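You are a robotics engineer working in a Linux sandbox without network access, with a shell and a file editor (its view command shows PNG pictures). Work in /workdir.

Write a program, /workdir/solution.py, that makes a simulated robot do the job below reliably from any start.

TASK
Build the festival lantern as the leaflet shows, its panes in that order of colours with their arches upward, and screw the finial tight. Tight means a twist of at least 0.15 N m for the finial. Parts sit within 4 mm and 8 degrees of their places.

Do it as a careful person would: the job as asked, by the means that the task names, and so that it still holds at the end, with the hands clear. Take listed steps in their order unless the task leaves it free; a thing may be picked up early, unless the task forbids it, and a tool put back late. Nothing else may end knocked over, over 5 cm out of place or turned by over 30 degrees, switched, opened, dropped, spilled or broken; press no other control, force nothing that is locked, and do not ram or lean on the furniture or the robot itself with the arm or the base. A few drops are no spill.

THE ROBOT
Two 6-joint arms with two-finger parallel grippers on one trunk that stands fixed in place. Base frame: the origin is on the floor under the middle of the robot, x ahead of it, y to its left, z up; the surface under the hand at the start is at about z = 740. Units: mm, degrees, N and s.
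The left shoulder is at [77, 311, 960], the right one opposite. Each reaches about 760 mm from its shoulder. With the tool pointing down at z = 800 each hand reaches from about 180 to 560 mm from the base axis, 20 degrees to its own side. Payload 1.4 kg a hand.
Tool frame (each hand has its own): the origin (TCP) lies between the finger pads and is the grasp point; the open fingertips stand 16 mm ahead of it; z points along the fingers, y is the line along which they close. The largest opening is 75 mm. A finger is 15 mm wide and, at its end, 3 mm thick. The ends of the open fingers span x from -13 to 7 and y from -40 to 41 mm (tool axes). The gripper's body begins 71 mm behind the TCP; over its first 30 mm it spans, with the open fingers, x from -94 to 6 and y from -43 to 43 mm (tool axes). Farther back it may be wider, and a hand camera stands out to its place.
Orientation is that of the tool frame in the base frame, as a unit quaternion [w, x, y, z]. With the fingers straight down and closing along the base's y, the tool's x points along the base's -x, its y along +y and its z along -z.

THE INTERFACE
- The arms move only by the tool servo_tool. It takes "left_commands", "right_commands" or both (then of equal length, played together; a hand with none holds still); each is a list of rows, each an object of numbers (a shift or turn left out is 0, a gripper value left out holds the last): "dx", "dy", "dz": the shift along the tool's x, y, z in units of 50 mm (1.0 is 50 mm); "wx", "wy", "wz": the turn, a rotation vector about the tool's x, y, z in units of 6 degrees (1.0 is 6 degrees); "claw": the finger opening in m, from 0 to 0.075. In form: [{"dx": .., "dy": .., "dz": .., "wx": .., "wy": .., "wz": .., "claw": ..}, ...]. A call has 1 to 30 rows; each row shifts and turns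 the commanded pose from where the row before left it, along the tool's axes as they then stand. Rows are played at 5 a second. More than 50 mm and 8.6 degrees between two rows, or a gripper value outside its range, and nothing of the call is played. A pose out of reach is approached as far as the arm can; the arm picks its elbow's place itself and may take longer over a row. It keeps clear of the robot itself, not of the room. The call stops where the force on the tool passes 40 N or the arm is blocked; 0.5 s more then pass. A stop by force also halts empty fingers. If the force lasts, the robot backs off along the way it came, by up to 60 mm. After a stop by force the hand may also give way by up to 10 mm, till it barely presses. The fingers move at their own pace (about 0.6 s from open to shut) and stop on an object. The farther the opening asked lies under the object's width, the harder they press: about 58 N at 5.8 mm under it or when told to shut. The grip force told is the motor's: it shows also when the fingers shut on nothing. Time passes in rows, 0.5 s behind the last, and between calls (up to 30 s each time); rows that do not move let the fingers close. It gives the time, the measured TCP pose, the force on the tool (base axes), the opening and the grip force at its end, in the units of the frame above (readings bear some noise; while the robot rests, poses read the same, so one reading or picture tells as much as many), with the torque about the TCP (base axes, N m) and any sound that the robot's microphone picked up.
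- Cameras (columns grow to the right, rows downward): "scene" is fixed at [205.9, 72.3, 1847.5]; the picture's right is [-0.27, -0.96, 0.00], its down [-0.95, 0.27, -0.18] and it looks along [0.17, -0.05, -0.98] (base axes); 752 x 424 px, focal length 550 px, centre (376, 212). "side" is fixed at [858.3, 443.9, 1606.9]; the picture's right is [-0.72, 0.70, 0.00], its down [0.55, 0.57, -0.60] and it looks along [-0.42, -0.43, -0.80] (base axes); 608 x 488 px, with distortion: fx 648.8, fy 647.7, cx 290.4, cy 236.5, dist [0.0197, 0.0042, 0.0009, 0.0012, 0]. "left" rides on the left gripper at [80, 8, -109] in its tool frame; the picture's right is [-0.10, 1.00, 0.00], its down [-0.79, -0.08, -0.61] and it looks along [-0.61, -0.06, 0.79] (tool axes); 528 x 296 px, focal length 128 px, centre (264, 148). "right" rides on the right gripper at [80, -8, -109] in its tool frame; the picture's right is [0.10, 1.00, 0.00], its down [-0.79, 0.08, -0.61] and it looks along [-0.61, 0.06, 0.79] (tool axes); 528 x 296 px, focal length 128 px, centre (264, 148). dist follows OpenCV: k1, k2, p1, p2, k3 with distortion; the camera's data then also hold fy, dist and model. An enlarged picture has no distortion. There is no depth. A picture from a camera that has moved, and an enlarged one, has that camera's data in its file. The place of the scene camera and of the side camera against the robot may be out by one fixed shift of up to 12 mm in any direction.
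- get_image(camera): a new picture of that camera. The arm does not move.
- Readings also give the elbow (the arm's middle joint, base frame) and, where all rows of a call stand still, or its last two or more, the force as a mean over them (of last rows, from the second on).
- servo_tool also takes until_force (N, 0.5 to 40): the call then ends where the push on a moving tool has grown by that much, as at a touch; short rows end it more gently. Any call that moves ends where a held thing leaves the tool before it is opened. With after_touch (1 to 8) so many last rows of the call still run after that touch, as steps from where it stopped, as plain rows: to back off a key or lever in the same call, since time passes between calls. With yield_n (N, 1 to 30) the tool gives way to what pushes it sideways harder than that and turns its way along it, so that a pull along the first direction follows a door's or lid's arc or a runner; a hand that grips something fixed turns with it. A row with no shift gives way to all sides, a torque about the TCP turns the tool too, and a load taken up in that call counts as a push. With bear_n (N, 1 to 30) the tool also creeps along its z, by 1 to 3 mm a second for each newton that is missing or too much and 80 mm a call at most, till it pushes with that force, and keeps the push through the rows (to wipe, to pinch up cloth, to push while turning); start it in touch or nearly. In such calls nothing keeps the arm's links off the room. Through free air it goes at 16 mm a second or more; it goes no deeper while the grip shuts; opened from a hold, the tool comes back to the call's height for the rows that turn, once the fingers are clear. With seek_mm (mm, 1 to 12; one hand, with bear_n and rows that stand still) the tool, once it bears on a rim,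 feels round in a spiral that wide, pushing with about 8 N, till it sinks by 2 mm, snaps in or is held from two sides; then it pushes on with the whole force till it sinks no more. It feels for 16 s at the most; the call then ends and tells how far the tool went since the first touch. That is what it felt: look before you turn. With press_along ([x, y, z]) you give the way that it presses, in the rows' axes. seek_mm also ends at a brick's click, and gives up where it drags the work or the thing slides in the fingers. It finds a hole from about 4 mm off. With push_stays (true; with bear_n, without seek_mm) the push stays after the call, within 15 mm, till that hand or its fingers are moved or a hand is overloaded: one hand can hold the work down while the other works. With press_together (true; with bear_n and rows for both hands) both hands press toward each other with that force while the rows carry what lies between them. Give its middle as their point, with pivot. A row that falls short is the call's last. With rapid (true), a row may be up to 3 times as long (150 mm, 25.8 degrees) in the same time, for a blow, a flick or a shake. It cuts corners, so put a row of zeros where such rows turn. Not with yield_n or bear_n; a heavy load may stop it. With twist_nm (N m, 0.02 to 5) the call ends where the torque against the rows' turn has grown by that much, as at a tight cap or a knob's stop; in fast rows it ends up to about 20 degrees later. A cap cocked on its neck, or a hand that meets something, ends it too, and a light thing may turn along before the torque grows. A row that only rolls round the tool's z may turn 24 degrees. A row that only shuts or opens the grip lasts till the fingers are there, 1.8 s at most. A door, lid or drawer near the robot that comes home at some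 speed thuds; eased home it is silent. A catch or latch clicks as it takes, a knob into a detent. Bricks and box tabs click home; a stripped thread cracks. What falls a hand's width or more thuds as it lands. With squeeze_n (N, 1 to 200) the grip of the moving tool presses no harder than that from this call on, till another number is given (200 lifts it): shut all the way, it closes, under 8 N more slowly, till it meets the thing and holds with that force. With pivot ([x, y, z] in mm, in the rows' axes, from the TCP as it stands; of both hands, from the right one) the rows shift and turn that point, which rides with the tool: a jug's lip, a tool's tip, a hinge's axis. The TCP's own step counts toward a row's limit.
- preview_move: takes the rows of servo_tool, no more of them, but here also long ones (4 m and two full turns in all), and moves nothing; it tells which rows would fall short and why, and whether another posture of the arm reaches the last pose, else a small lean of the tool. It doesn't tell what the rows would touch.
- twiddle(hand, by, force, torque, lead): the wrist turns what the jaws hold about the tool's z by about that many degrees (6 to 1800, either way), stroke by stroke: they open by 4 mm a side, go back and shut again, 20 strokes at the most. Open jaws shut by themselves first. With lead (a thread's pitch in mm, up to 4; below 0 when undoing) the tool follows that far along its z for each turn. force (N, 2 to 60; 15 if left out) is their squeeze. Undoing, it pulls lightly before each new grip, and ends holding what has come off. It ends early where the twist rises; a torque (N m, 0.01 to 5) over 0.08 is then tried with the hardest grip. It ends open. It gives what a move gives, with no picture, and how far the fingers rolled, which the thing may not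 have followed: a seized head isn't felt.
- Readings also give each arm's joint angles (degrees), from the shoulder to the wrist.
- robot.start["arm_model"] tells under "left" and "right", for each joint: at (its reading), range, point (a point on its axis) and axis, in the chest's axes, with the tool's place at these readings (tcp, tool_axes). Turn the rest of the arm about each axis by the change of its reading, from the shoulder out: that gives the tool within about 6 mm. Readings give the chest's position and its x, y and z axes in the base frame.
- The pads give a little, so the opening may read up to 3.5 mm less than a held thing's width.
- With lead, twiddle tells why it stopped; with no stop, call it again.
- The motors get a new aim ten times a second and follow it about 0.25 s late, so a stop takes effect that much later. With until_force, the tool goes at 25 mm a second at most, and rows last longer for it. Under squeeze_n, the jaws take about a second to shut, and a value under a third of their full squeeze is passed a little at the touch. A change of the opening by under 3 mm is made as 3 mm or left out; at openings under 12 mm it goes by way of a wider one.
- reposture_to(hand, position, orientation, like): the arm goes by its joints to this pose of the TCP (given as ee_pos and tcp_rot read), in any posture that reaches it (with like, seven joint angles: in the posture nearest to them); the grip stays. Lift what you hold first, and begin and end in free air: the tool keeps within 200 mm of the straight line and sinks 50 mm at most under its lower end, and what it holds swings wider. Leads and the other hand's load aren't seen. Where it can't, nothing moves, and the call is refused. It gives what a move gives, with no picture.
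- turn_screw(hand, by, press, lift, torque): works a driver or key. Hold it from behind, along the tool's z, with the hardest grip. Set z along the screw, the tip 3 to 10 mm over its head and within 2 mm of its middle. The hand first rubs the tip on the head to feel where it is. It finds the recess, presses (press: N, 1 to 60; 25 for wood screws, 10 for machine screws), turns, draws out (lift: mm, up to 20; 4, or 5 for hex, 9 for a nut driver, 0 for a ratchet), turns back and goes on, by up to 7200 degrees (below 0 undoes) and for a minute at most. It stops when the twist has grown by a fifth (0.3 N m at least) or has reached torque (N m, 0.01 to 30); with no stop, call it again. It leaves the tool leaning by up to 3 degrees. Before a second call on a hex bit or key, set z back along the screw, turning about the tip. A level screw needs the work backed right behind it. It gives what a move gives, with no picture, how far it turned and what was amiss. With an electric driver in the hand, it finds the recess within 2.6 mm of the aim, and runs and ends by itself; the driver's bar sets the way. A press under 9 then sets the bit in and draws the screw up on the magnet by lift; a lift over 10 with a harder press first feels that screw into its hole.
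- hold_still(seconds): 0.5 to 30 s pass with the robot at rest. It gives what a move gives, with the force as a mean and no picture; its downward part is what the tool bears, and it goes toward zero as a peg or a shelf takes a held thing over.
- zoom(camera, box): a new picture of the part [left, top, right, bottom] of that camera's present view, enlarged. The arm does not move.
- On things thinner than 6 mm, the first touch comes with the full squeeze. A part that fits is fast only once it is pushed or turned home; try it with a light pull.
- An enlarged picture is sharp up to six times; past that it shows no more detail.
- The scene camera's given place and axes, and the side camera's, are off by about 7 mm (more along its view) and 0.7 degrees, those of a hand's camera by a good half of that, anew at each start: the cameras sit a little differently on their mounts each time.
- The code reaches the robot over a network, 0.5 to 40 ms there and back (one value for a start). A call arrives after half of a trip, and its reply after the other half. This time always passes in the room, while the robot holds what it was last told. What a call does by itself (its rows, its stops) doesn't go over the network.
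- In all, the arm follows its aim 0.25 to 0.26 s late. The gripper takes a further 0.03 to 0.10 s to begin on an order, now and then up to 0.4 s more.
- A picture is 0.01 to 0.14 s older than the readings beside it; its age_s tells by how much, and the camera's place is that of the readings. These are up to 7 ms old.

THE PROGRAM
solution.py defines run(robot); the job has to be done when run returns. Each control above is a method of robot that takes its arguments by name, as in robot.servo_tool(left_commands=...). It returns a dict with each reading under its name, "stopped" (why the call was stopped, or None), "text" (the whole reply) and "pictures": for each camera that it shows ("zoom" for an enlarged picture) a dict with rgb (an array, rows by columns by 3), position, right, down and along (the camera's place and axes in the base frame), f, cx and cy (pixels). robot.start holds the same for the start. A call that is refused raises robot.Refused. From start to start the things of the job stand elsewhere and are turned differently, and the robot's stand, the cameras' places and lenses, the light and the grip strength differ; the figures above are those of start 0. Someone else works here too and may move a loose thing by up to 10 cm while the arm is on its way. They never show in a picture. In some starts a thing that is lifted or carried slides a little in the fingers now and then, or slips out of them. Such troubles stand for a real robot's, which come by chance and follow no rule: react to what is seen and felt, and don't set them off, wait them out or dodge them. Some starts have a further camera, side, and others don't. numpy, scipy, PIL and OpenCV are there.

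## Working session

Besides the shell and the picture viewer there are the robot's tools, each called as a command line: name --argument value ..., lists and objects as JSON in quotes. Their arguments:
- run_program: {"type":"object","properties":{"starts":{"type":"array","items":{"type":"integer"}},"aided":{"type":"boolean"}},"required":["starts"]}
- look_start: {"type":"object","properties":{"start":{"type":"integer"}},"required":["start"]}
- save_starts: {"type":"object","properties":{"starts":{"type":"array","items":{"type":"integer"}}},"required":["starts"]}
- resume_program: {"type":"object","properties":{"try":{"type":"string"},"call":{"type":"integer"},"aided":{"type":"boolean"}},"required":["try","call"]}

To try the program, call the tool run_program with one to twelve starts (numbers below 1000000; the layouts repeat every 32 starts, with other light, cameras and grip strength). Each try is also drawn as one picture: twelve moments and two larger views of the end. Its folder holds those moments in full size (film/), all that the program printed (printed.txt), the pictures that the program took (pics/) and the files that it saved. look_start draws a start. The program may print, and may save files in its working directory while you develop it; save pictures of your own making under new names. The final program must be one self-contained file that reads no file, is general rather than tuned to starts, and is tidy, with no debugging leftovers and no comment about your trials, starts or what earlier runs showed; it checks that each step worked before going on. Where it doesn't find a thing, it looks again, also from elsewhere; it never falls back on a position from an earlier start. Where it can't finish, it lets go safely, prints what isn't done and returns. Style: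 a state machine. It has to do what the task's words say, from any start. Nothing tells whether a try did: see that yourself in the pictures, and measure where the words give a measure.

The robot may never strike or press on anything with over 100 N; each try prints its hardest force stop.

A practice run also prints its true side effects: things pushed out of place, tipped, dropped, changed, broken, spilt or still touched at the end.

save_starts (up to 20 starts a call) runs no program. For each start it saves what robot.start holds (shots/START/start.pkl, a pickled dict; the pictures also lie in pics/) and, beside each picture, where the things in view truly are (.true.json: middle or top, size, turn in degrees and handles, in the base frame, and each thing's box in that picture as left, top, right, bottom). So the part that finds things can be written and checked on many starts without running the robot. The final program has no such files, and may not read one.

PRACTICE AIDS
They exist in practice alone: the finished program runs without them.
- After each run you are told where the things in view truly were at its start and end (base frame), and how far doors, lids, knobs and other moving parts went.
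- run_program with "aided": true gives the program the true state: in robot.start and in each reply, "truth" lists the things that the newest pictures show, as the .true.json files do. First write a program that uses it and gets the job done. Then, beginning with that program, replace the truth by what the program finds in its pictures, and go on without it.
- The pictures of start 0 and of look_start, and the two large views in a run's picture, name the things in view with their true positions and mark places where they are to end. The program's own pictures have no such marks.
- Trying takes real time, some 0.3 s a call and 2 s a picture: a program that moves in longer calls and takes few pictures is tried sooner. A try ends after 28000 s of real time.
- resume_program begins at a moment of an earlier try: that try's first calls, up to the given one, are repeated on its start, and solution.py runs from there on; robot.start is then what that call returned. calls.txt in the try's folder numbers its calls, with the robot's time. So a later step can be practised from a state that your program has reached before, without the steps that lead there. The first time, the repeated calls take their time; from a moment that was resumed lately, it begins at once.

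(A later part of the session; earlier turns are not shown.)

```bash
cd /workdir; cat src/a_head.py src/b_geom.py src/c_solids.py src/d_vision.py
```

```text
"""Builds the festival lantern: holder, candle, pillars, panes, roof ring, dome, bead, finial.

Every part has a small solid model. The models are matched to the edges in the pictures, which
tells where the hands, the board and the parts truly are. A planner picks hand, grip and way for
each part, and a state machine fetches, fits and checks the parts in the leaflet's order.

Lengths are in mm and angles in degrees, unless a name says otherwise. Poses are 4 x 4 matrices.
The world frame is the board's: its origin is on the mat under the middle of the lantern.
"""
import dataclasses
import enum
import functools
import itertools
import math

import cv2
import numpy as np
from scipy.spatial import ConvexHull
from scipy.spatial.transform import Rotation


# ---------------------------------------------------------------------------- poses

UP = np.array([0.0, 0.0, 1.0])


def unit(v):
    v = np.asarray(v, float)
    return v / (np.linalg.norm(v, axis=-1, keepdims=True) + 1e-12)


def norm(v):
    return float(np.linalg.norm(v))


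def turn(vector):
    """Rotation matrix of a rotation vector in degrees."""
    return cv2.Rodrigues(np.radians(np.asarray(vector, float)))[0]


def turn_vector(matrix):
    return np.degrees(Rotation.from_matrix(matrix).as_rotvec())


def squared(matrix):
    """The rotation matrix nearest to a rounded one."""
    u, _, v = np.linalg.svd(np.asarray(matrix, float))
    return u @ v


def pose(place=(0, 0, 0), rotation=None):
    result = np.eye(4)
    result[:3, 3] = place
    if rotation is not None:
        result[:3, :3] = rotation
    return result


def spun(degrees, place=(0, 0, 0)):
    return pose(place, turn([0, 0, degrees]))


def inverse(T):
    return pose(-T[:3, :3].T @ T[:3, 3], T[:3, :3].T)


def carry(T, points):
    return np.asarray(points, float) @ T[:3, :3].T + T[:3, 3]


def shifted(T, by):
    return pose(T[:3, 3] + by, T[:3, :3])


def from_step(step):
    return pose(step[:3], turn(step[3:]))


def to_step(T):
    return np.r_[T[:3, 3], turn_vector(T[:3, :3])]


def between(A, B, share):
    swing = turn_vector(A[:3, :3].T @ B[:3, :3])
    return pose(A[:3, 3] + share * (B[:3, 3] - A[:3, 3]), A[:3, :3] @ turn(share * swing))


def apart(A, B):
    """Distance and angle between two poses."""
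    step = to_step(inverse(A) @ B)
    return norm(step[:3]), norm(step[3:])


def angle_between(a, b):
    return math.degrees(math.atan2(norm(np.cross(a, b)), float(np.dot(a, b))))


def swing_onto(a, b):
    """The shortest rotation that takes direction a to direction b."""
    axis = np.cross(a, b)
    if norm(axis) < 1e-9:
        axis = np.cross(a, [0.3, 0.5, 0.8])
    return turn(unit(axis) * angle_between(a, b))


def heading(v):
    return math.degrees(math.atan2(v[1], v[0]))


def polar(radius, degrees, z=0.0):
    return np.array([radius * math.cos(math.radians(degrees)), radius * math.sin(math.radians(degrees)), z])


def wrap(degrees, period=360.0):
    return (degrees + period / 2) % period - period / 2


# ---------------------------------------------------------------------------- solids

def spread(counts, first=0.5):
    """For so many samples on each of several curves: each sample's curve and its share of the way along it."""
    i = np.repeat(np.arange(len(counts)), counts)
    return i, (np.arange(len(i)) - (np.cumsum(counts) - counts)[i] + first) / counts[i]


def rings(circles, spacing):
    """Points round level circles, each given as (x, y, z, radius)."""
    i, share = spread(np.ceil(2 * math.pi * circles[:, 3] / spacing + 0.1).astype(int))
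    return circles[i, :3] + circles[i, 3:] * np.c_[np.cos(2 * math.pi * share), np.sin(2 * math.pi * share), 0 * share]


class Lathe:
    """A solid of revolution about z. Each row of the profile is (radius, z, material up to the next row)."""

    def __init__(self, profile, at=(0, 0, 0)):
        self.at = np.array(at, float)
        self.r = np.array([row[0] for row in profile], float)
        self.z = np.array([row[1] for row in profile], float)
        for i in range(1, len(self.z)):
            if abs(self.z[i] - self.z[i - 1]) < 1e-3:
                self.z[i] = self.z[i - 1] + 1e-3
        self.material = np.array([MATERIAL[row[2]] for row in profile[:-1]])
        self.slope = np.diff(self.r) / np.diff(self.z)
        self.middle = self.at + [0, 0, (self.z.min() + self.z.max()) / 2]
        self.reach = math.hypot(self.r.max(), np.ptp(self.z) / 2)
        rims = self.r > 0.2
        self.circles = np.c_[self.at + np.outer(self.z[rims], UP), self.r[rims]]

    def lines(self, eye):
        """The outlines of the side faces as seen from eye."""
        eye = eye - self.at
        far = math.hypot(eye[0], eye[1]) + 1e-9
        cosine = (self.r[:-1] + self.slope * (eye[2] - self.z[:-1])) / far
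        i = np.flatnonzero(np.abs(cosine) < 1)
        half = np.arccos(cosine[i])
        around = math.atan2(eye[1], eye[0]) + np.r_[half, -half]
        i = np.r_[i, i]
        ends = [np.c_[self.r[k] * np.cos(around), self.r[k] * np.sin(around), self.z[k]] for k in (i, i + 1)]
        return np.stack(ends, 1) + self.at

    def skin(self, spacing):
        """Points all over the surface."""
        i, share = spread(np.ceil(np.hypot(np.diff(self.r), np.diff(self.z)) / spacing).astype(int), 0.0)
        r, z = (np.r_[each[i] + share * np.diff(each)[i], each[-1]] for each in (self.r, self.z))
        return rings(np.c_[self.at + np.outer(z, UP), r], spacing)

    def hit(self, eye, rays):
        """Distance and material of the first face that each ray meets."""
        eye = eye - self.at
        start = -rays @ eye
        o = eye + start[:, None] * rays
        dz, oz = rays[:, 2:], o[:, 2:]
        radius = self.r[:-1] + self.slope * (oz - self.z[:-1])
        a = (rays[:, :2] ** 2).sum(1)[:, None] - (self.slope * dz) ** 2
        b = (o[:, :2] * rays[:, :2]).sum(1)[:, None] - radius * self.slope * dz
        c = (o[:, :2] ** 2).sum(1)[:, None] - radius ** 2
        with np.errstate(invalid='ignore', divide='ignore'):
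            root = np.sqrt(b * b - a * c)
            t = np.stack([(-b - root) / a, (-b + root) / a])
            share = (oz + t * dz - self.z[:-1]) / np.diff(self.z)
            t = t + start[:, None]
            t = np.where((share >= 0) & (share <= 1) & (t > 0), t, np.inf).min(0)
        return t.min(1), self.material[t.argmin(1)]


class Hull:
    """A convex solid, with round holes (x, y, radius) right through it along z."""

    def __init__(self, points, material, faces=(), holes=()):
        """faces lists (direction, material) for faces that differ from the rest."""
        points = np.array(points, float)
        hull = ConvexHull(points)
        _, first, face = np.unique(np.round(hull.equations, 4) + 0.0, axis=0, return_index=True, return_inverse=True)
        self.planes = hull.equations[first]
        self.corners, self.triangles = points[hull.vertices], points[hull.simplices]
        self.material = np.full(len(first), MATERIAL[material])
        for direction, name in faces:
            self.material[self.planes[:, :3] @ unit(direction) > 0.99] = MATERIAL[name]
        pairs = {tuple(sorted(np.delete(corners, k)))
                 for i, corners in enumerate(hull.simplices) for k in range(3)
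                 if face[i] != face[hull.neighbors[i, k]]}
        self.edges = points[np.array(sorted(pairs))]
        self.middle = (points.min(0) + points.max(0)) / 2
        self.reach = np.linalg.norm(points - self.middle, axis=1).max()
        self.holes = holes
        self.circles = np.array([[x, y, z, r] for x, y, r in holes
                                 for z in (points[:, 2].min(), points[:, 2].max())]).reshape(-1, 4)

    def lines(self, eye):
        return self.edges

    def skin(self, spacing):
        """Points along all edges, and fewer over the faces."""
        def along(starts, ends, step):
            i, share = spread(np.ceil(np.linalg.norm(ends - starts, axis=1) / step + 1e-6).astype(int), 0.0)
            return i, starts[i] + share[:, None] * (ends - starts)[i]

        i, feet = along(self.triangles[:, 0], self.triangles[:, 1], 2 * spacing)
        faces = along(feet, self.triangles[i, 2], 2 * spacing)[1]
        faces = faces[np.unique(np.round(faces / (2 * spacing)), axis=0, return_index=True)[1]]
        for x, y, r in self.holes:
            faces = faces[np.hypot(faces[:, 0] - x, faces[:, 1] - y) > r]
        return np.r_[self.corners, along(self.edges[:, 0], self.edges[:, 1], spacing)[1], faces, rings(self.circles, spacing)]

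    def hit(self, eye, rays):
        towards = rays @ self.planes[:, :3].T
        with np.errstate(invalid='ignore', divide='ignore'):
            t = -(self.planes[:, :3] @ eye + self.planes[:, 3]) / towards
        entries = np.where(towards < 0, t, -np.inf)
        enter, leave = entries.max(1), np.where(towards > 0, t, np.inf).min(1)
        material = self.material[entries.argmax(1)]
        for x, y, r in self.holes:
            o = eye[:2] - [x, y]
            a, b = (rays[:, :2] ** 2).sum(1) + 1e-12, rays[:, :2] @ o
            root = np.sqrt(np.maximum(b * b - a * (o @ o - r * r), 0))
            inside = (enter > (-b - root) / a) & (enter < (-b + root) / a)
            enter = np.where(inside, (-b + root) / a, enter)
            material = np.where(inside, MATERIAL['bore' if r < 10 else 'wood side'], material)
        return np.where((enter < leave) & (enter > 0), enter, np.inf), material


def box(low, high):
    return np.array(list(itertools.product(*zip(low, high))), float)


def hexagon(apothem, z):
    return [polar(apothem / math.cos(math.pi / 6), 30 + 60 * k, z) for k in range(6)]


class Body:
    """Something with a pose, given in its parent's frame, and with solids that show in pictures."""

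    def __init__(self, name, solids=(), T=None, parent=None):
        self.name, self.solids, self.parent = name, list(solids), parent
        self.T = np.eye(4) if T is None else T

    @property
    def world(self):
        return self.T if self.parent is None else self.parent.world @ self.T

    def rides_on(self, other):
        return self is other or (self.parent is not None and self.parent.rides_on(other))

    def attach(self, parent):
        world = self.world
        self.parent = parent
        self.T = world if parent is None else inverse(parent.world) @ world


# ---------------------------------------------------------------------------- matching models to pictures

class View:
    """A picture, and the body that stands for its camera (x right, y down, z along the view)."""

    def __init__(self, picture, camera, balance):
        self.rgb, self.camera, self.balance = picture['rgb'], camera, balance
        self.f, self.centre = float(picture['f']), np.array([picture['cx'], picture['cy']], float) - 0.5
        self.size = np.array(self.rgb.shape[1::-1])
        self.smooth = cv2.GaussianBlur(self.rgb.astype(np.float32), (0, 0), 0.6)

    def project(self, points):
        local = carry(inverse(self.camera.world), points)
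        return self.centre + self.f * local[..., :2] / np.maximum(local[..., 2:], 1e-3)

    def rays(self, pixels):
        flat = (np.asarray(pixels, float) - self.centre) / self.f
        return unit(np.concatenate([flat, np.ones_like(flat[..., :1])], -1)) @ self.camera.world[:3, :3].T

    def on_level(self, pixels, z):
        """The points at height z that show at these pixels."""
        eye, rays = self.camera.world[:3, 3], self.rays(pixels)
        return eye + rays * ((z - eye[2]) / np.minimum(rays[..., 2:], -1e-6))

    def inside(self, pixels, border=0.0):
        return ((pixels >= border) & (pixels <= self.size - 1 - border)).all(-1)

    def sample(self, pixels):
        pixels = pixels.astype(np.float32)
        return cv2.remap(self.smooth, pixels[..., 0], pixels[..., 1], cv2.INTER_LINEAR, borderMode=cv2.BORDER_REPLICATE)

    def colour(self, pixels):
        return colour_of(self.sample(pixels)) - self.balance

    def cast(self, bodies, pixels):
        """Distance, material and body number of what the models show at these pixels."""
        eye, rays = self.camera.world[:3, 3], self.rays(pixels)
        depth, material, owner = np.full(len(rays), np.inf), np.zeros(len(rays), int), np.full(len(rays), -1)
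        for number, body in enumerate(bodies):
            T = body.world
            local_eye, local_rays = (eye - T[:3, 3]) @ T[:3, :3], rays @ T[:3, :3]
            for solid in body.solids:
                to_middle = solid.middle - local_eye
                beyond = to_middle @ to_middle - solid.reach ** 2
                i = np.flatnonzero(local_rays @ to_middle > (math.sqrt(beyond) if beyond > 0 else -np.inf))
                if len(i):
                    t, face = solid.hit(local_eye, local_rays[i])
                    nearer = t < depth[i]
                    i = i[nearer]
                    depth[i], material[i], owner[i] = t[nearer], face[nearer], number
        return depth, material, owner

    def outline(self, body, spacing):
        """Points along all edges of a body, about spacing pixels apart, and their directions, in its own frame."""
        eye = carry(inverse(body.world), self.camera.world[:3, 3])
        lines = np.concatenate([solid.lines(eye) for solid in body.solids])
        a, along = lines[:, 0] - eye, unit(lines[:, 1] - lines[:, 0])
        start = (a * along).sum(1)
        far = np.linalg.norm(a - start[:, None] * along, axis=1) + 1e-6
        first = np.arctan2(start, far)
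        sweep = np.arctan2(start + np.linalg.norm(lines[:, 1] - lines[:, 0], axis=1), far) - first
        i, share = spread(np.round(sweep * self.f / spacing).astype(int))
        points = [lines[i, 0] + along[i] * (far[i] * np.tan(first[i] + share * sweep[i]) - start[i])[:, None]]
        directions = [along[i]]
        circles = np.concatenate([solid.circles for solid in body.solids])
        size = circles[:, 3] * self.f / np.linalg.norm(circles[:, :3] - eye, axis=1)
        i, share = spread(np.minimum(np.round(2 * math.pi * size / spacing), 200).astype(int))
        cosine, sine = np.cos(2 * math.pi * share), np.sin(2 * math.pi * share)
        points.append(circles[i, :3] + circles[i, 3:] * np.c_[cosine, sine, 0 * sine])
        directions.append(np.c_[-sine, cosine, 0 * sine])
        return np.concatenate(points), np.concatenate(directions)


class Edges:
    """The places where a body's model shows a change of material in a view, and where the picture shows it."""

    REACH = 8

    def __init__(self, view, body, scene, search, spacing):
        self.view, self.body = view, body
        local, directions = view.outline(body, spacing)
        T, eye = body.world, view.camera.world[:3, 3]
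        points = carry(T, local)
        pixels = view.project(points)
        i = np.flatnonzero(view.inside(pixels, 3))
        along = unit(view.project(points[i] + 0.01 * directions[i] @ T[:3, :3].T) - pixels[i])
        normal = along[:, ::-1] * [1, -1]
        depth, sides, _ = view.cast(scene, np.r_[pixels[i] - 0.004 * normal, pixels[i] + 0.004 * normal])
        depth, sides = depth.reshape(2, -1), sides.reshape(2, -1)
        keep = (np.abs(depth.min(0) - np.linalg.norm(points[i] - eye, axis=1)) < 1.2) & DISTINCT[sides[0], sides[1]]
        i, normal, sides = i[keep], normal[keep], sides[:, keep]
        step = max(0.75, search / self.REACH)
        clear = view.cast(scene, np.r_[pixels[i] - 2.6 * step * normal, pixels[i] + 2.6 * step * normal])[1]
        keep = ~DISTINCT[clear.reshape(2, -1), sides].any(0)
        self.index, self.normal, self.sides = i[keep], normal[keep], sides[:, keep]
        self.local, self.found, self.weight = local[self.index], pixels[self.index], np.zeros(len(self.index))
        if len(self.index):
            self.search(step, search)

    def search(self, step, search):
        """Finds the step from the one material to the other across each edge, then its steepest place."""
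        half = 3
        offsets = np.arange(-self.REACH - half, self.REACH + half + 1) * step
        colour = self.view.colour(self.found[:, None] + offsets[:, None] * self.normal[:, None])
        votes = vote(colour, self.sides[1][:, None], self.sides[0][:, None])
        count = len(offsets) - 2 * half
        score = sum(votes[:, half + k:half + k + count] - votes[:, half - k:half - k + count] for k in (1, 2, 3)) / 6
        offsets = offsets[half:-half]
        best = (score - 0.25 * (offsets / search) ** 2).argmax(1)
        self.weight = np.clip((score[np.arange(len(best)), best] - 0.25) / 0.4, 0, 1)
        fine = offsets[best, None] + np.linspace(-3, 3, 13) * step
        rgb = self.view.sample(self.found[:, None] + fine[..., None] * self.normal[:, None])
        change = unit(rgb[:, -3:].mean(1) - rgb[:, :3].mean(1))
        slope = np.maximum(np.einsum('nkc,nc->nk', np.diff(rgb, axis=1), change), 0) ** 2 + 1e-9
        offset = (slope * (fine[:, 1:] + fine[:, :-1]) / 2).sum(1) / slope.sum(1)
        self.found = self.found + offset[:, None] * self.normal

    def misses(self):
        """How far, in pixels, the picture's edges lie from the model's."""
        return ((self.found - self.view.project(carry(self.body.world, self.local))) * self.normal).sum(1)

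    def jacobian(self, free):
        """How the model's edges move for steps of the free bodies, each in its own frame."""
        C, points = self.view.camera.world, carry(self.body.world, self.local)
        seen = carry(inverse(C), points)
        pull = np.c_[self.normal, -(self.normal * seen[:, :2]).sum(1) / seen[:, 2]] * self.view.f / seen[:, 2:]
        pull = pull @ C[:3, :3].T
        columns = []
        for body in free:
            sign, T = self.body.rides_on(body) - self.view.camera.rides_on(body), body.world
            lever = np.cross(points - T[:3, 3], pull) * math.pi / 180
            columns.append(sign * np.c_[pull @ T[:3, :3], lever @ T[:3, :3]])
        return np.concatenate(columns, 1)


class Match:
    """Moves some bodies till the models' edges lie on the pictures' edges.

    free maps each body that may move to how far it may be off: six deviations in its own frame, or a covariance.
    """

    EDGE_NOISE = 1.0

    def __init__(self, views, scene, free, searches, use=None, spacing=5.0):
        self.free = list(free)
        self.start = [body.T.copy() for body in self.free]
        self.prior = np.zeros((6 * len(free), 6 * len(free)))
        for k, doubt in enumerate(free.values()):
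            doubt = np.asarray(doubt, float)
            self.prior[6 * k:6 * k + 6, 6 * k:6 * k + 6] = np.linalg.inv(np.diag(doubt ** 2) if doubt.ndim == 1 else doubt)
        self.covariance = np.linalg.inv(self.prior)
        for search in searches:
            self.edges = [Edges(view, body, scene, search, spacing) for view in views for body in use or scene
                          if body.solids and any(body.rides_on(f) != view.camera.rides_on(f) for f in free)]
            self.edges = [edges for edges in self.edges if len(edges.index)]
            for tolerance in (0.5, 0.3, 0.2, 0.2):
                self.improve(max(0.7, tolerance * search), max(1.0, search / 4))

    def improve(self, tolerance, coarseness):
        drift = np.concatenate([to_step(inverse(start) @ body.T) for start, body in zip(self.start, self.free)])
        normal, pull = self.prior.copy(), -self.prior @ drift
        for edges in self.edges:
            misses, jacobian = edges.misses(), edges.jacobian(self.free)
            weight = edges.weight / (1 + (misses / tolerance) ** 2) ** 2 / (self.EDGE_NOISE * coarseness) ** 2
            normal += jacobian.T @ (jacobian * weight[:, None])
            pull += jacobian.T @ (weight * misses)
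        self.covariance = np.linalg.inv(normal)
        for body, step in zip(self.free, (self.covariance @ pull).reshape(-1, 6)):
            body.T = body.T @ from_step(step)

    def doubt(self, body):
        k = 6 * self.free.index(body)
        return self.covariance[k:k + 6, k:k + 6]

    def support(self, body=None, within=1.5):
        """How many edge points (of a body, or of all) the pictures bear out, and what share of them that is."""
        chosen = [edges for edges in self.edges if body is None or edges.body is body]
        good = sum(float((edges.weight * (np.abs(edges.misses()) < within)).sum()) for edges in chosen)
        return good, good / max(1, sum(len(edges.index) for edges in chosen))
```

```bash
cd /workdir; cat src/e_kit.py src/f_linkage.py src/g_find.py; head -c 2500 src/b2_colours.py; tail -n 30 src/b2_colours.py
```

```text
# ---------------------------------------------------------------------------- the kit and the hands

TABLE_Z, TABLE_EDGE = -9.0, -230.0
MAT_LOW, MAT_HIGH = np.array([-200.0, -410.0]), np.array([120.0, 410.0])
FLOOR_Z, RIM_Z = 16.0, 28.0     # the top of the lantern's base, and of its sockets and rails
SOCKET_RADIUS = 66.0
SLOT_RADIUS = SOCKET_RADIUS * math.cos(math.pi / 6)
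PILLAR_STANDS = [pose((x, y, 0)) for x in (-100, -25, 50) for y in (145, 200)]
PANE_STANDS = [pose((x, y, 0)) for x in (-100, -25, 50) for y in (272, 352)]
PANE_COLOURS = ('green', 'blue', 'pink')    # as on the leaflet: from the back round to the left, twice


def rail(T, profile, material, faces=()):
    """A bar along y beside a pane's foot, with this profile of (x, z)."""
    return Hull(carry(T, [(x, y, z) for x, z in profile for y in (-22.6, 22.6)]), material, faces)


def fixtures():
    """The table, the board, the lantern's base and the stands."""
    tops = [(UP, 'wood')] + [(polar(1, angle, 0.85), 'wood') for angle in range(0, 360, 60)]
    base = [Hull(hexagon(76.2, 0) + hexagon(76.2, 14.1) + hexagon(74.6, FLOOR_Z), 'wood side', tops),
            Lathe([(26.4, FLOOR_Z, 'brass side'), (26.4, 20.4, 'brass'), (23.8, 20.4, 'brass side'), (23.8, FLOOR_Z, '')])]
    for angle in range(0, 360, 60):
        base.append(Lathe([(8.5, FLOOR_Z, 'brass side'), (8.5, RIM_Z, 'brass'), (5.8, RIM_Z, 'brass'),
                           (4.8, RIM_Z - 1, 'brass side'), (4.8, FLOOR_Z, '')], polar(SOCKET_RADIUS, angle + 30)))
        for side in (0, 180):
            T = spun(angle + side, polar(SLOT_RADIUS, angle))
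            profile = [(2.25, FLOOR_Z), (5.65, FLOOR_Z), (5.65, RIM_Z), (3.65, RIM_Z), (2.25, RIM_Z - 1.4)]
            base.append(rail(T, profile, 'brass side', [(UP, 'brass'), (T[:3, :3] @ [-1, 0, 1], 'brass')]))
    stands = [Lathe([(9.45, 0, 'stand'), (9.45, 11.8, 'stand'), (5, 11.8, 'stand'), (5, 0, '')], T[:3, 3])
              for T in PILLAR_STANDS]
    stands += [rail(T @ spun(side), [(2.4, 0), (5.3, 0), (5.3, 11), (2.4, 11)], 'stand')
               for T in PANE_STANDS for side in (0, 180)]
    return [Body('table', [Hull(box((TABLE_EDGE, -750, -40), (600, 480, TABLE_Z)), 'table')]),
            Body('board', [Hull(box((*MAT_LOW, TABLE_Z), (*MAT_HIGH, 0)), 'board', [(UP, 'mat')])]),
            Body('base', base), Body('stands', stands)]


def pane_solids(colour):
    arch = [(18, 15.5), (18, 60), (15, 69), (0, 79.5)]
    window = [(x, side * y, z) for x in (-2.05, 2.05) for side in (-1, 1) for y, z in arch]
    return [Hull(box((-2, -23.5, 0), (2, 23.5, 86)), colour, [((1, 0, 0), 'frame'), ((-1, 0, 0), 'frame')]),
            Hull(window, colour)]


SOLIDS = {
    'holder': [Lathe([(0, 0, 'gilt'), (23, 0, 'gilt'), (23, 16, 'brass'), (19.7, 16, 'gilt'), (19.7, 3, 'brass'),
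                      (0, 3, '')])],
    'candle': [Lathe([(0, 0, 'wax'), (19, 0, 'wax'), (19, 29.8, 'wax'), (18.1, 30.7, 'wax'), (1.5, 30.7, 'flame'),
                      (4.5, 38.5, 'flame'), (3.6, 45, 'flame'), (0, 52, '')])],
    'pillar': [Lathe([(0, 0, 'gilt'), (4.5, 0, 'gilt'), (4.5, 12, 'wood side'), (7.2, 12, 'wood side'),
                      (7.2, 14.5, 'frame'), (7.2, 19, 'wood side'), (7.2, 83, 'frame'), (7.2, 87.5, 'wood side'),
                      (7.2, 90, 'wood side'), (3.9, 90, 'gilt'), (3.9, 100, 'gilt'), (0.8, 106, 'gilt'), (0, 106, '')])],
    'ring': [Hull(hexagon(71, 0) + hexagon(71, 12), 'wood side', [(UP, 'wood'), (-UP, 'wood')],
                  [(0, 0, 45.8)] + [(*polar(SOCKET_RADIUS, 30 + 60 * k)[:2], 4.5) for k in range(6)])],
    'dome': [Lathe([(0, 0, 'gilt'), (44, 0, 'gilt'), (44, 7.2, 'gilt'), (52, 7.2, 'gilt'), (52, 10, 'gilt'), (47.6, 10, 'red')]
                   + [(47.6 * math.cos(a), 16 + 36.8 * math.sin(a), 'red') for a in np.linspace(0.02, 1.25, 8)]
                   + [(11.2, 51.9, 'gilt'), (11.2, 54.6, 'gilt'), (8.8, 54.6, 'gilt'), (8.8, 68, 'gilt'),
                      (2.9, 68, 'gilt'), (2.9, 88, 'gilt'), (1.5, 90, 'gilt'), (0, 90, '')])],
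    'bead': [Lathe([(3.5, 1.2, 'bead'), (4.8, 0, 'bead'), (9.1, 0, 'bead'), (12.6, 3, 'bead'), (12.6, 11.3, 'bead'),
                    (9.1, 14.3, 'bead'), (4.8, 14.3, 'bead'), (3.5, 13.1, 'finger'), (3.5, 1.2, '')])],
    'finial': [Lathe([(0, 12, 'bore'), (3.3, 12, 'bore'), (3.3, 0, 'gilt'), (12.75, 0, 'gilt'), (12.75, 13.2, 'gilt'),
                      (6, 18.9, 'gilt'), (0.9, 32.8, 'gilt'), (0, 32.8, '')])],
    **{colour: pane_solids(colour) for colour in PANE_COLOURS},
}

FINGER = ((16, -5, 6.7, 2.7), (-11.8, -26.1, 7.4, 7.1), (-44.5, -62, 7, 21.2), (-60, -94, 7, 27))  # z, x, x, thickness


@functools.cache
def hand_solids(gap):
    """The fingers at this opening, the gripper's body and the wrist, in the tool's frame."""
    solids = [Hull(box((-94, -45, -101), (7, 45, -60)), 'finger'), Hull(box((-80, -36, -200), (-10, 36, -101)), 'finger')]
    for side in (1, -1):
        rings = [[(x, side * (gap / 2 + y), z) for x in (low, high) for y in (0, thick)] for z, low, high, thick in FINGER]
        solids += [Hull(a + b, 'finger') for a, b in zip(rings, rings[1:])]
    return solids

# ---------------------------------------------------------------------------- an arm's joints

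class Linkage:
    """The six moving joints of an arm, in the robot's base frame: turn, shoulder, elbow, and three at the wrist."""

    MOVING = [0, 1, 3, 4, 5, 6]

    def __init__(self, model, chest):
        self.rest = np.array(model['at'])[self.MOVING]
        self.limits = np.array(model['range'])[self.MOVING]
        self.points = carry(chest, np.array(model['point'])[self.MOVING])
        self.axes = unit(np.array(model['axis'])[self.MOVING] @ chest[:3, :3].T)
        self.tool = chest @ pose(model['tcp'], squared(np.array(model['tool_axes']).T))
        foot, shoulder, elbow, wrist, hinge, roll = self.points
        self.sense = np.sign(self.axes[0, 2])
        self.root = np.array([foot[0], foot[1], shoulder[2]])
        self.offset = norm(shoulder - self.root)
        self.upper, self.fore = norm(elbow - shoulder), norm(wrist - elbow)
        self.kink = angle_between(wrist - elbow, UP) - self.rest[1] - self.rest[2]
        crossing = hinge + self.axes[4] * ((roll - hinge) @ self.axes[4])
        self.neck, self.crossing = norm(crossing - wrist), carry(inverse(self.tool), crossing)

    def chain(self, joints):
        """The tool's pose, and a point and the direction of each joint's axis."""
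        T, points, axes = np.eye(4), [], []
        for point, axis, angle in zip(self.points, self.axes, joints - self.rest):
            points.append(carry(T, point))
            axes.append(T[:3, :3] @ axis)
            rotation = turn(axis * angle)
            T = T @ pose(point - rotation @ point, rotation)
        return T @ self.tool, np.array(points), np.array(axes)

    def solve(self, T, clip=False):
        """The joint angles for a tool pose, or for a stack of them; out of reach they are NaN, or clipped."""
        x, z = T[..., :3, 0], T[..., :3, 2]
        wrist = T[..., :3, 3] + T[..., :3, :3] @ self.crossing - self.root
        azimuth = np.arctan2(wrist[..., 1], wrist[..., 0])
        cosine, sine = np.cos(azimuth), np.sin(azimuth)
        pitch = (np.arctan2(z[..., 0] * cosine + z[..., 1] * sine, z[..., 2]) + math.pi / 4) % (2 * math.pi) - math.pi / 4
        lean = np.arcsin(np.clip(z[..., 1] * cosine - z[..., 0] * sine, -1, 1))
        plain = np.stack([np.cos(pitch) * cosine, np.cos(pitch) * sine, -np.sin(pitch)], -1)
        roll = np.arctan2((x * np.cross(z, plain)).sum(-1), (x * plain).sum(-1))
        out = np.hypot(wrist[..., 0], wrist[..., 1]) - self.offset - self.neck * np.sin(pitch)
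        up = wrist[..., 2] - self.neck * np.cos(pitch)
        stretch = (out ** 2 + up ** 2 - self.upper ** 2 - self.fore ** 2) / (2 * self.upper * self.fore)
        bend = np.where(clip | (np.abs(stretch) <= 1), np.arccos(np.clip(stretch, -1, 1)), np.nan)
        shoulder = np.arctan2(out, up) - np.arctan2(self.fore * np.sin(bend), self.upper + self.fore * np.cos(bend))
        elbow = bend - math.radians(self.kink)
        return np.degrees(np.stack([self.sense * azimuth, shoulder, elbow, pitch - shoulder - elbow,
                                    math.pi / 2 - self.sense * lean, self.sense * roll], -1))

    def margin(self, joints):
        """How far the joints are from their limits, and the elbow from straight."""
        room = np.minimum(joints - self.limits[:, 0], self.limits[:, 1] - joints).min(-1)
        return np.nan_to_num(np.minimum(room, (joints[..., 2] + self.kink - 14) / 1.5), nan=-99)

# ---------------------------------------------------------------------------- finding things

UPRIGHT, UPSIDE_DOWN, LYING = np.eye(3), turn([180, 0, 0]), turn([0, 90, 0])
RESTS = {   # the ways each part can lie, with the headings that differ
    'holder': [(UPRIGHT, 1), (UPSIDE_DOWN, 1), (LYING, 12)], 'candle': [(UPRIGHT, 1), (LYING, 24)],
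    'pillar': [(UPRIGHT, 1), (LYING, 48)], 'ring': [(UPRIGHT @ turn([0, 0, 10 * k]), 1) for k in range(6)],
    'dome': [(UPRIGHT, 1), (turn([0, 140, 0]), 24)], 'bead': [(UPRIGHT, 1), (LYING, 12)],
    'finial': [(UPRIGHT, 1), (LYING, 24)], **{colour: [(UPRIGHT, 24), (LYING, 36)] for colour in PANE_COLOURS},
}


class Part(Body):
    """A loose part. Its origin is in the middle of its underside."""

    def __init__(self, name, T=None, steady=False):
        super().__init__(name, SOLIDS[name], T)
        self.steady = steady    # in a stand or in the lantern, so that it can serve as a landmark
        self.middle = self.solids[0].middle
        self.skin = np.concatenate([solid.skin(3.0) for solid in self.solids])
        self.radius = np.linalg.norm(self.skin - self.middle, axis=1).max()

    @property
    def centre(self):
        return carry(self.world, self.middle)

    def doubt(self, shift, tilt, spin=None):
        """A covariance of its pose, for shifts along the world's axes and turns about its own middle."""
        lever = np.eye(6)
        lever[:3, 3:] = np.cross(self.middle, np.eye(3)).T * math.pi / 180
        axes = np.kron(np.eye(2), self.world[:3, :3].T)
        spread = np.r_[np.broadcast_to(shift, 3), tilt, tilt, tilt if spin is None else spin]
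        return lever @ axes @ np.diag(spread ** 2) @ axes.T @ lever.T

    def height_over_ground(self, T):
        points = carry(T, self.skin)
        return float((points[:, 2] - ground(points)).min())

    def resting(self, place, rotation):
        """Its pose on the ground with its middle over this place, leaning on the mat's edge where it would."""
        beyond = np.r_[MAT_LOW - place[:2], place[:2] - MAT_HIGH]
        axis = [(0, -1, 0), (1, 0, 0), (0, 1, 0), (-1, 0, 0)][beyond.argmax()]
        poses = []
        for lean in (0, 5, 9, 14, 19, 25) if -3 < beyond.max() < self.radius else (0,):
            leaning = turn(np.multiply(axis, lean)) @ rotation
            T = pose(np.r_[place[:2], 0] - leaning @ self.middle, leaning)
            poses.append(shifted(T, -self.height_over_ground(T) * UP))
        return min(poses, key=lambda T: carry(T, self.middle)[2])


def ground(points):
    """The height of the table, the mat or the lantern's base under each point."""
    flat = np.asarray(points)[..., :2]
    on_base = (np.abs(flat @ np.array([polar(1, angle)[:2] for angle in (0, 60, 120)]).T) < 76).all(-1)
    return np.where(on_base, FLOOR_Z, np.where(((flat > MAT_LOW) & (flat < MAT_HIGH)).all(-1), 0.0, TABLE_Z))


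def find_board(view, height):
    """The board's pose in the frame of the view's camera, from the outline of its blue mat at about this height."""
    cell = 6.0
    x, y = np.mgrid[0:1000:cell, -900:900:cell]
    pixels = view.project(np.stack([x, y, np.full_like(x, height)], -1))
    blue = np.tanh(likelihood(view.colour(pixels), MATERIAL['mat']) - 1.0) * view.inside(pixels)
    best = (-np.inf, None)
    for yaw in range(-30, 31, 2):
        around = np.mgrid[-50:51, -90:91].transpose(1, 2, 0) * cell @ turn([0, 0, yaw])[:2, :2]
        beyond = np.maximum(MAT_LOW - around, around - MAT_HIGH).max(-1)
        shape = np.where(beyond < 0, 1.0, -1.0) * (np.abs(beyond) < 40)
        score = cv2.filter2D(blue.astype(np.float32), -1, shape.astype(np.float32), borderType=cv2.BORDER_CONSTANT)
        i = np.unravel_index(score.argmax(), score.shape)
        best = max(best, (score[i], spun(yaw, (x[i], y[i], height))), key=lambda pair: pair[0])
    return best[1]


def window(view, part, wider, cells):
    """A square grid of pixels round a part, and the size in mm of one of its cells at the part's distance."""
    far = max(carry(inverse(view.camera.world), part.centre)[2], 1.1 * part.radius)
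    middle = view.project(part.centre)
    half = wider * part.radius * view.f / far * math.hypot(1, norm(middle - view.centre) / view.f)
    steps = np.linspace(-half, half, cells)
    return middle + np.stack(np.meshgrid(steps, steps), -1), 2 * half / (cells - 1) * far / view.f


def evidence(view, part, others):
    """How much of a part's area in a view (in mm²) looks like it rather than like what lies behind; and that area."""
    pixels, cell = window(view, part, 1.15, 64)
    pixels = pixels[view.inside(pixels)]
    depth, material, _ = view.cast([part], pixels)
    pixels, material, depth = (each[np.isfinite(depth)] for each in (pixels, material, depth))
    behind_depth, behind, _ = view.cast(others, pixels)
    shows = (depth < behind_depth) & (material != behind)
    if not shows.any():
        return 0.0, 0.0
    votes = vote(view.colour(pixels[shows][None])[0], material[shows], behind[shows])
    return float(votes.sum()) * cell ** 2, int(shows.sum()) * cell ** 2


def likely_places(view, part, others, low, high, count):
    """Places between two corners where a view has the part's colours and the other models do not explain them."""
    cell = 3.0
    x, y = np.mgrid[low[0]:high[0]:cell, low[1]:high[1]:cell]
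    points = np.stack([x, y, ground(np.stack([x, y], -1)) + 8.0], -1)
    pixels = view.project(points)
    shows = view.inside(pixels)
    if not shows.any():
        return []
    behind, colour = view.cast(others, pixels[shows])[1], view.colour(pixels)[shows]
    materials = {int(material) for solid in part.solids for material in solid.material} - {MATERIAL['finger'], MATERIAL['bore']}
    gain = np.zeros(x.shape, np.float32)
    gain[shows] = np.max([vote(colour, material, behind) for material in materials], 0) * (behind != MATERIAL['other'])
    spot, around = (cv2.GaussianBlur(np.maximum(gain, 0), (0, 0), size * part.radius / cell) for size in (0.45, 1.3))
    gain = spot - around
    places = []
    while len(places) < count and gain.max() > 0.03:
        i = np.unravel_index(gain.argmax(), gain.shape)
        places.append((float(gain[i]), view, points[i]))
        gain[np.hypot(x - x[i], y - y[i]) < 1.3 * part.radius] = 0
    return places


def likely_poses(view, part, others, place):
    """For each way that a part can lie, the pose near a place that suits a view best; for two headings if they differ."""
    part.T = part.resting(place, UPRIGHT)
    part.T = shifted(part.T, view.on_level(view.project(place), part.centre[2]) - part.centre)
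    place = part.centre
    pixels, _ = window(view, part, 2.0, 72)
    colour, (behind_depth, behind, _) = view.colour(pixels), view.cast(others, pixels.reshape(-1, 2))
    shows = view.inside(pixels) & (behind_depth.reshape(72, 72) > norm(place - view.camera.world[:3, 3]) - 2 * part.radius)
    votes = {int(material): (vote(colour, material, behind.reshape(72, 72)) * shows).astype(np.float32)
             for solid in part.solids for material in solid.material}
    found = []
    for rest, headings in RESTS[part.name]:
        tried = []
        for k in range(headings):
            rotation = turn([0, 0, 360 * k / headings]) @ rest
            part.T = part.resting(place, rotation)
            depth, material, _ = view.cast([part], pixels[14:-14, 14:-14].reshape(-1, 2))
            material = np.where(np.isfinite(depth), material, -1).reshape(44, 44)
            score = sum(cv2.matchTemplate(votes[m], (material == m).astype(np.float32), cv2.TM_CCORR) for m in votes)
            row, column = np.unravel_index(score.argmax(), score.shape)
            moved = view.on_level(view.project(part.centre) + pixels[row, column] - pixels[14, 14], part.centre[2])
            tried.append((float(score.max()), part.resting(moved, rotation)))
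        best = max(range(headings), key=lambda k: tried[k][0])
        found += [(tried[k][0], view, tried[k][1]) for k in {best, (best + headings // 2) % headings}]
    return found


def settle(views, part, others, coarse):
    """Matches a resting part to the views. Gives how well they bear it out, as an area and as two shares."""
    for searches, shift, tilt in (([14, 9, 6], (6, 6, 2), 8), ([6, 4], (3, 3, 1.5), 8))[not coarse:]:
        match = Match(views, others + [part], {part: part.doubt(shift, tilt, 12)}, searches, [part], 3.0)
        sight = unit(part.centre - views[0].camera.world[:3, 3])
        part.T = shifted(part.T, sight * np.clip(part.height_over_ground(part.T) / max(-sight[2], 0.5), -8, 8))
    good, area = np.sum([evidence(view, part, others) for view in views], 0)
    return good, good / max(area, 1.0), match.support(within=2.0)[1]


def find_part(views, part, others, low, high):
    """Searches the views for a part that rests between two corners. Sets its pose and tells whether it was found."""
    before = part.T
    places = [place for view in views for place in likely_places(view, part, others, low, high, 4)]
    poses = [each for _, view, place in sorted(places, key=lambda each: -each[0])[:7]
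             for each in likely_poses(view, part, others, place)]
    best = (0.0, None)
    for _, view, T in sorted(poses, key=lambda each: -each[0])[:10]:
        part.T = T
        good, share, edges = settle([view], part, others, True)
        if share > 0.35 and edges > 0.4 and good > 0.25 * part.radius ** 2:
            usual = 0.7 if part.name == 'holder' and part.T[2, 2] < 0.8 else 1.0
            best = max(best, (good * edges * usual, part.T), key=lambda pair: pair[0])
    part.T = before if best[1] is None else best[1]
    return best[1] is not None

# ---------------------------------------------------------------------------- colours

# Each material has two typical looks, relative to the blue mat in the same picture:
# (share, mean, deviations, correlations) of the logarithms of red / green, blue / green and green.
COLOURS = {
    'other': [(0.50, (0.160, -0.200, -0.60), (0.150, 0.150, 0.60), (-0.60, 0.00, 0.00)),
              (0.50, (0.150, -0.200, 0.45), (0.070, 0.090, 0.35), (-0.60, 0.00, 0.00))],
    'mat': [(0.11, (0.004, -0.011, -0.61), (0.022, 0.024, 0.18), (-0.21, -0.11, 0.12)),
            (0.89, (-0.000, 0.001, -0.02), (0.018, 0.019, 0.13), (-0.24, -0.08, 0.07))],
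    'table': [(0.04, (0.253, -0.346, -0.51), (0.032, 0.054, 0.23), (-0.77, 0.01, 0.02)),
              (0.96, (0.250, -0.341, 0.22), (0.021, 0.025, 0.17), (-0.46, -0.56, 0.36))],
    'board': [(0.60, (0.290, -0.400, -1.00), (0.040, 0.060, 0.30), (-0.30, 0.00, 0.00)),
              (0.40, (0.280, -0.380, -0.30), (0.040, 0.060, 0.30), (-0.30, 0.00, 0.00))],
    'wood': [(0.54, (0.520, -0.418, -0.48), (0.054, 0.063, 0.21), (-0.78, 0.46, -0.21)),
             (0.46, (0.442, -0.326, -0.26), (0.077, 0.063, 0.21), (-0.90, -0.62, 0.54))],
    'wood side': [(0.74, (0.554, -0.344, -1.16), (0.055, 0.082, 0.23), (-0.63, -0.07, -0.24)),
                  (0.26, (0.395, -0.165, -1.01), (0.103, 0.072, 0.30), (-0.76, -0.48, 0.13))],
    'bore': [(0.60, (0.540, -0.320, -2.10), (0.160, 0.150, 0.40), (-0.50, 0.30, -0.40)),
             (0.40, (0.550, -0.450, -1.40), (0.140, 0.250, 0.35), (-0.50, 0.00, 0.00))],
    'brass': [(0.84, (0.355, -0.907, 0.16), (0.046, 0.088, 0.25), (-0.82, -0.76, 0.62)),
              (0.16, (0.059, -0.282, 0.85), (0.041, 0.191, 0.11), (-0.59, -0.08, 0.09))],
    'brass side': [(0.18, (0.841, -1.171, -1.51), (0.163, 0.263, 0.36), (0.54, -0.76, -0.84)),
                   (0.82, (0.696, -1.190, -0.86), (0.115, 0.201, 0.29), (-0.76, -0.64, 0.44))],
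    'gilt': [(0.24, (0.408, -0.813, -0.51), (0.175, 0.174, 0.21), (-0.60, -0.21, 0.05)),
             (0.76, (0.359, -0.862, -0.10), (0.069, 0.181, 0.32), (-0.80, -0.65, 0.44))],
    'frame': [(0.06, (0.183, -0.413, -0.21), (0.449, 0.273, 0.44), (0.53, -0.41, 0.04)),
              (0.94, (0.316, -0.687, 0.00), (0.035, 0.097, 0.18), (-0.55, -0.41, 0.17))],
    'flame': [(0.52, (0.479, -0.949, -0.17), (0.018, 0.048, 0.21), (-0.23, -0.18, 0.02)),
              (0.48, (0.416, -0.835, 0.23), (0.045, 0.146, 0.26), (-0.67, -0.11, -0.52))],
    'stand': [(0.56, (0.293, -0.363, -0.95),     colour = colour_of(cv2.blur(rgb, (5, 5))[::3, ::3]).reshape(-1, 3)
    blue = colour[:, 1] - colour[:, 0]
    colour = colour[(blue > -0.02) & (blue < 0.42) & (colour[:, 1] > 0.0) & (np.abs(colour[:, 2] - 4.55) < 0.55)]
    if len(colour) < 300:
        return None
    return np.median(colour[colour[:, 2] >= np.median(colour[:, 2])], 0)


def likelihood(colour, material):
    """How well colours (relative to the mat's) suit materials, as a logarithm; 0 is no better than chance."""
    off = np.einsum('...ij,...j->...i', LOOK_WHITEN[material], colour[..., None, :] - LOOK_MEAN[material])
    return np.maximum((LOOK_PEAK[material] - 3.5 * np.log1p((off ** 2).sum(-1) / 4.0)).max(-1), 0.0)


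def vote(colour, material, other):
    """From 1, where a colour speaks for a material, to -1, where it speaks for the other."""
    return np.tanh((likelihood(colour, material) - likelihood(colour, other)) / 2)


def distinct_pairs():
    """Which two materials differ enough for the edge between them to show."""
    numbers = np.arange(len(COLOURS))
    typical = LOOK_MEAN[:, :, None] + 1.5 * np.r_[np.eye(3), -np.eye(3)] @ LOOK_SPREAD.swapaxes(-1, -2)
    votes = vote(typical[:, None], numbers[:, None, None, None], numbers[:, None, None])
    clarity = (votes.mean(-1) * LOOK_SHARE[:, None]).sum(-1)
    return clarity + clarity.T > 1.5


DISTINCT = distinct_pairs()
DISTINCT[MATERIAL['table'], MATERIAL['other']] = DISTINCT[MATERIAL['other'], MATERIAL['table']] = False   # it ends anywhere
```

```bash
cd /workdir; cat src/h_arm.py src/i_room.py
```

```text
# ---------------------------------------------------------------------------- cameras and arms

class Setback(Exception):
    """A step has not worked out."""


class Eye:
    """One of the robot's cameras."""

    def __init__(self, robot, name):
        picture = robot.start['pictures'][name]
        axes = squared(np.c_[picture['right'], picture['down'], picture['along']])
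        self.robot, self.name, self.body = robot, name, Body(name, T=pose(picture['position'], axes))
        self.balances = []
        self.wide = self.view(picture)

    def view(self, picture, wide=True):
        balance = mat_colour(picture['rgb']) if wide else None
        if balance is not None:
            self.balances.append(balance)
        return View(picture, self.body, np.median(self.balances, 0) if self.balances else USUAL_MAT)

    def look(self):
        self.wide = self.view(self.robot.get_image(camera=self.name)['pictures'][self.name])
        return self.wide

    def zoom(self, point, radius):
        """An enlarged view of what lies within a radius of a point."""
        size = self.wide.size
        far = max(carry(inverse(self.body.world), point)[2], 30.0)
        half = size * np.clip(radius * self.wide.f / far / size[1], 1 / 12, 0.49)
        middle = np.clip(self.wide.project(point) + 0.5, half, size - half)
        reply = self.robot.zoom(camera=self.name, box=[float(each) for each in np.r_[middle - half, middle + half]])
        return self.view(reply['pictures']['zoom'], wide=False)


class Arm:
    """An arm: where its hand truly is, and how to send it somewhere.

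    The readings miss some faults: offsets of the joints, their sag under weight, play in the wrist, and the
    true places of the arm's foot and of its fingers. Each look through the hand's camera tells more about them.
    """

    FAULTS = np.r_[0.4, 0.45, 0.1, 2.2, 1.5, 1.6, 0.05, 0.05, 0.35, 0.9, 0.35,
                   16, 12, 16, 0.4, 1.0, 0.7, 0.5, 0.5, 0.5, 0.2, 0.2, 0.2]
    DRIFT = np.r_[0.03, 0.03, 0.03, 0.08, 0.08, 0.08, np.zeros(5), 0.15, 0.15, 0.15, np.zeros(9)]
    ROW = ('dx', 'dy', 'dz', 'wx', 'wy', 'wz')

    def __init__(self, robot, side):
        start = robot.start
        self.robot, self.side, self.outward = robot, side, 1 if side == 'left' else -1
        chest = pose(start['chest position'], squared(np.transpose(start['chest axes'])))
        self.linkage = Linkage(start['arm_model'][side], chest)
        self.tool, self.load, self.ready = Body('hand', T=self.reading_in(start)), None, False
        self.eye = Eye(robot, side)
        self.eye.body.attach(self.tool)
        self.board, self.faults, self.spread = np.eye(4), np.zeros(len(self.FAULTS)), np.diag(self.FAULTS ** 2)
        self.note(start)
        self.aim = self.read

    # where the hand is

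    def reading_in(self, reply):
        return pose(reply[self.side + '_ee_pos'], Rotation.from_quat(np.roll(reply[self.side + '_tcp_rot'], -1)).as_matrix())

    def note(self, reply):
        self.read, self.stopped = self.reading_in(reply), reply.get('stopped')
        self.gap = reply[self.side + '_finger_gap']
        self.force, self.torque = np.array(reply[self.side + '_ft_force']), np.array(reply[self.side + '_torque'])
        self.tool.solids = hand_solids(round(self.gap))
        self.locate()

    def locate(self):
        root = pose(self.linkage.root)
        self.foot = inverse(self.board) @ root @ from_step(self.faults[11:17]) @ inverse(root)
        self.fingers = from_step(self.faults[17:])
        self.joints = self.linkage.solve(self.read, clip=True)
        self.joints = self.joints + self.give(self.joints) @ self.faults[:11]
        self.tool.T = self.pose_at(self.joints)

    def give(self, joints):
        """How far the joints stand from their readings for one unit of each of their faults."""
        T, points, axes = self.linkage.chain(joints)
        middles = np.r_[(points[1:3] + points[2:4]) / 2, points[4:5], carry(T, [[-44, 0, -100]])]
        borne = np.array([1.0, 1.0, 0.6, 0.9]) * (np.arange(6)[:, None] <= [1, 2, 3, 5])
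        load = (np.cross(UP, borne @ middles - borne.sum(1)[:, None] * points) * axes).sum(1) / 100
        return np.c_[np.eye(6), np.diag(load)[:, 1:5], np.diag(np.tanh(10 * load))[:, 3]]

    def pose_at(self, joints):
        return self.foot @ self.linkage.chain(joints)[0] @ self.fingers

    def joints_for(self, T):
        return self.linkage.solve(inverse(self.foot) @ T @ inverse(self.fingers))

    def margin(self, joints):
        return self.linkage.margin(joints - self.faults[:6])

    def reading_for(self, joints):
        nearly = joints - self.give(joints) @ self.faults[:11]
        return self.linkage.chain(joints - self.give(nearly) @ self.faults[:11])[0]

    def effects(self):
        """How the hand's pose, in its own frame, depends on the faults."""
        T, points, axes = self.linkage.chain(self.joints)
        points, axes = np.r_[points, [self.linkage.root] * 3], np.r_[axes, np.eye(3)]
        turns = np.c_[np.radians(np.cross(axes, T[:3, 3] - points)) @ T[:3, :3], axes @ T[:3, :3]].T
        return np.c_[turns[:, :6] @ self.give(self.joints), np.r_[T[:3, :3].T, np.zeros((3, 3))], turns[:, 6:], np.eye(6)]

    def doubt(self, wobble=1.0):
        """The covariance of the hand's pose before a look."""
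        self.spread = self.spread + np.diag((wobble * self.DRIFT) ** 2)
        return self.effects() @ self.spread @ self.effects().T

    def forget(self):
        self.spread = np.diag(self.FAULTS ** 2)

    def learn(self, seen, doubt):
        """Takes in the pose of the hand that a look has shown, and its covariance."""
        effects = self.effects()
        before = effects @ self.spread @ effects.T
        gain = self.spread @ effects.T @ np.linalg.inv(before)
        for _ in range(2):
            self.locate()
            self.faults = self.faults + gain @ to_step(inverse(self.tool.T) @ seen)
        self.spread = self.spread - gain @ (before - doubt) @ gain.T
        self.locate()

    # moving it

    def play(self, readings, claw=None, **options):
        """Aims the tool at one pose after another, a row each. Tells whether all rows were played."""
        steps = [to_step(inverse(a) @ b) / [50, 50, 50, 6, 6, 6] for a, b in zip([self.aim] + readings, readings)]
        rows = [dict(zip(self.ROW, map(float, step))) for step in steps]
        if claw is not None:
            rows[0]['claw'] = float(np.clip(claw, 0, 75)) / 1000
        for first in range(0, len(rows), 30):
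            self.note(self.robot.servo_tool(**{self.side + '_commands': rows[first:first + 30]}, **options))
            self.aim = self.read if self.stopped else readings[min(first + 30, len(rows)) - 1]
            if self.stopped:
                return False
        return True

    def follow(self, way, claw=None):
        """Moves through free air, by these joint angles."""
        readings = [self.reading_for(joints) for joints in way]
        self.aim = self.read
        if not self.play(readings + readings[-1:], claw):
            raise Setback(f'the {self.side} arm was stopped: {self.stopped}')
        self.aim = self.read

    def line(self, start, end, pace):
        """Joint angles along the straight line between two poses."""
        far, angle = apart(start, end)
        count = math.ceil(max(far, 4.5 * angle, 0.01) / pace)
        way = self.joints_for(np.array([between(start, end, (k + 1) / count) for k in range(count)]))
        if self.margin(way).min() < 0:
            raise Setback(f'the {self.side} arm cannot reach there')
        return list(way)

    def glide(self, T, pace=12.0, within=None):
        """Moves straight to a pose, and then corrects till the hand is within so many mm of it."""
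        self.follow(self.line(self.tool.T, T, pace))
        for _ in range(4 if within else 0):
            far, angle = apart(self.tool.T, T)
            if far < within and angle < within:
                break
            self.follow(self.line(self.tool.T, T, pace))

    def open(self, gap):
        self.play([self.aim] * 3, gap)

    def shut(self, squeeze):
        self.play([self.aim] * 6, 0, squeeze_n=squeeze)


# ---------------------------------------------------------------------------- what is in the way

class Bulk:
    """The room that a hand takes up at one opening, with what it holds, in the tool's frame."""

    def __init__(self, hulls):
        self.skin = np.concatenate([hull.skin(7.0) for hull in hulls])
        self.low, self.high = self.skin.min(0), self.skin.max(0)
        self.hulls = hulls

    @staticmethod
    @functools.cache
    def of_hand(gap):
        camera = box((70, -25, -140), (108, 25, -102))
        stalk = Hull(np.r_[camera, box((-20, -20, -150), (-10, 20, -105))], 'finger')
        return Bulk(hand_solids(gap) + [stalk])

    @staticmethod
    def of_load(part):
        low, high = part.skin.min(0), part.skin.max(0)
        if part.name in PANE_COLOURS:
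            corners = box(low, high)
        else:
            corners = [polar(1.035 * high[1], angle, z) for angle in range(0, 360, 30) for z in (low[2], high[2])]
        return Bulk([Hull(carry(part.T, corners), 'other')])

    def distance(self, points, limit):
        points = points[((points > self.low - limit) & (points < self.high + limit)).all(1)]
        return min([limit] + [distance_to(hull, points) for hull in self.hulls])


def distance_to(hull, points):
    return (hull.planes[:, :3] @ points.T + hull.planes[:, 3:]).max(0).min(initial=np.inf)


class Room:
    """The things round the robot, as far as they are known."""

    FAR = 25.0

    def __init__(self, board):
        self.fixtures, self.parts = fixtures(), []
        _, mat, self.base, stands = self.fixtures
        self.fittings, self.stands = (np.concatenate([solid.skin(3.0) for solid in solids])
                                      for solids in (self.base.solids[1:], stands.solids))
        table = box((-400, -1000, -60), (600, 1000, TABLE_Z))
        leaflet = [(x + 0.35 * z, y, z) for x in (160, 400) for y in (-300, 330) for z in (TABLE_Z, 330)]
        chest = carry(inverse(board), box((-100, -450, 600), (163, 450, 853)))
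        self.floors = [Hull(table, 'table'), mat.solids[0]]
        self.walls = [Hull(leaflet, 'other'), Hull(chest, 'other')]

    def scene(self, *without):
        return self.fixtures + [part for part in self.parts if part not in without]

    def obstacles(self, *without):
        parts = [part for part in self.parts if part not in without and part.parent in (None, self.base)]
        return np.concatenate([self.stands, carry(self.base.T, self.fittings)] + [carry(part.world, part.skin) for part in parts])

    def clearance(self, arm, joints, bulks, obstacles):
        """How far a hand, its load and its wrist are from the ground, and from all other things."""
        T, points, _ = arm.linkage.chain(joints)
        T = arm.foot @ T @ arm.fingers
        elbow, wrist, hinge = carry(arm.foot, points[2:5])
        crossing = carry(T, arm.linkage.crossing)
        links = np.r_[np.linspace(elbow, wrist, 8)[3:], np.linspace(wrist, crossing, 3)[1:],
                      np.linspace(crossing, crossing + 75 * unit(hinge - crossing), 3)[1:]]
        skin = carry(T, np.concatenate([bulk.skin for bulk in bulks]))
        obstacles = obstacles[np.abs(obstacles - T[:3, 3]).max(1) < 330]
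        local = carry(inverse(T), obstacles)
        high = obstacles[obstacles[:, 2] > links[:, 2].min() - 70][::3]
        around = [bulk.distance(local, self.FAR) for bulk in bulks]
        around += [min(distance_to(wall, skin) - 4, distance_to(wall, links) - 42) for wall in self.walls]
        around.append(np.linalg.norm(high[:, None] - links, axis=2).min(initial=np.inf) - 42)
        below = [distance_to(floor, skin) for floor in self.floors]
        below.append(distance_to(self.base.solids[0], carry(inverse(self.base.T), skin)))
        return min(self.FAR, *below), min(around)
```

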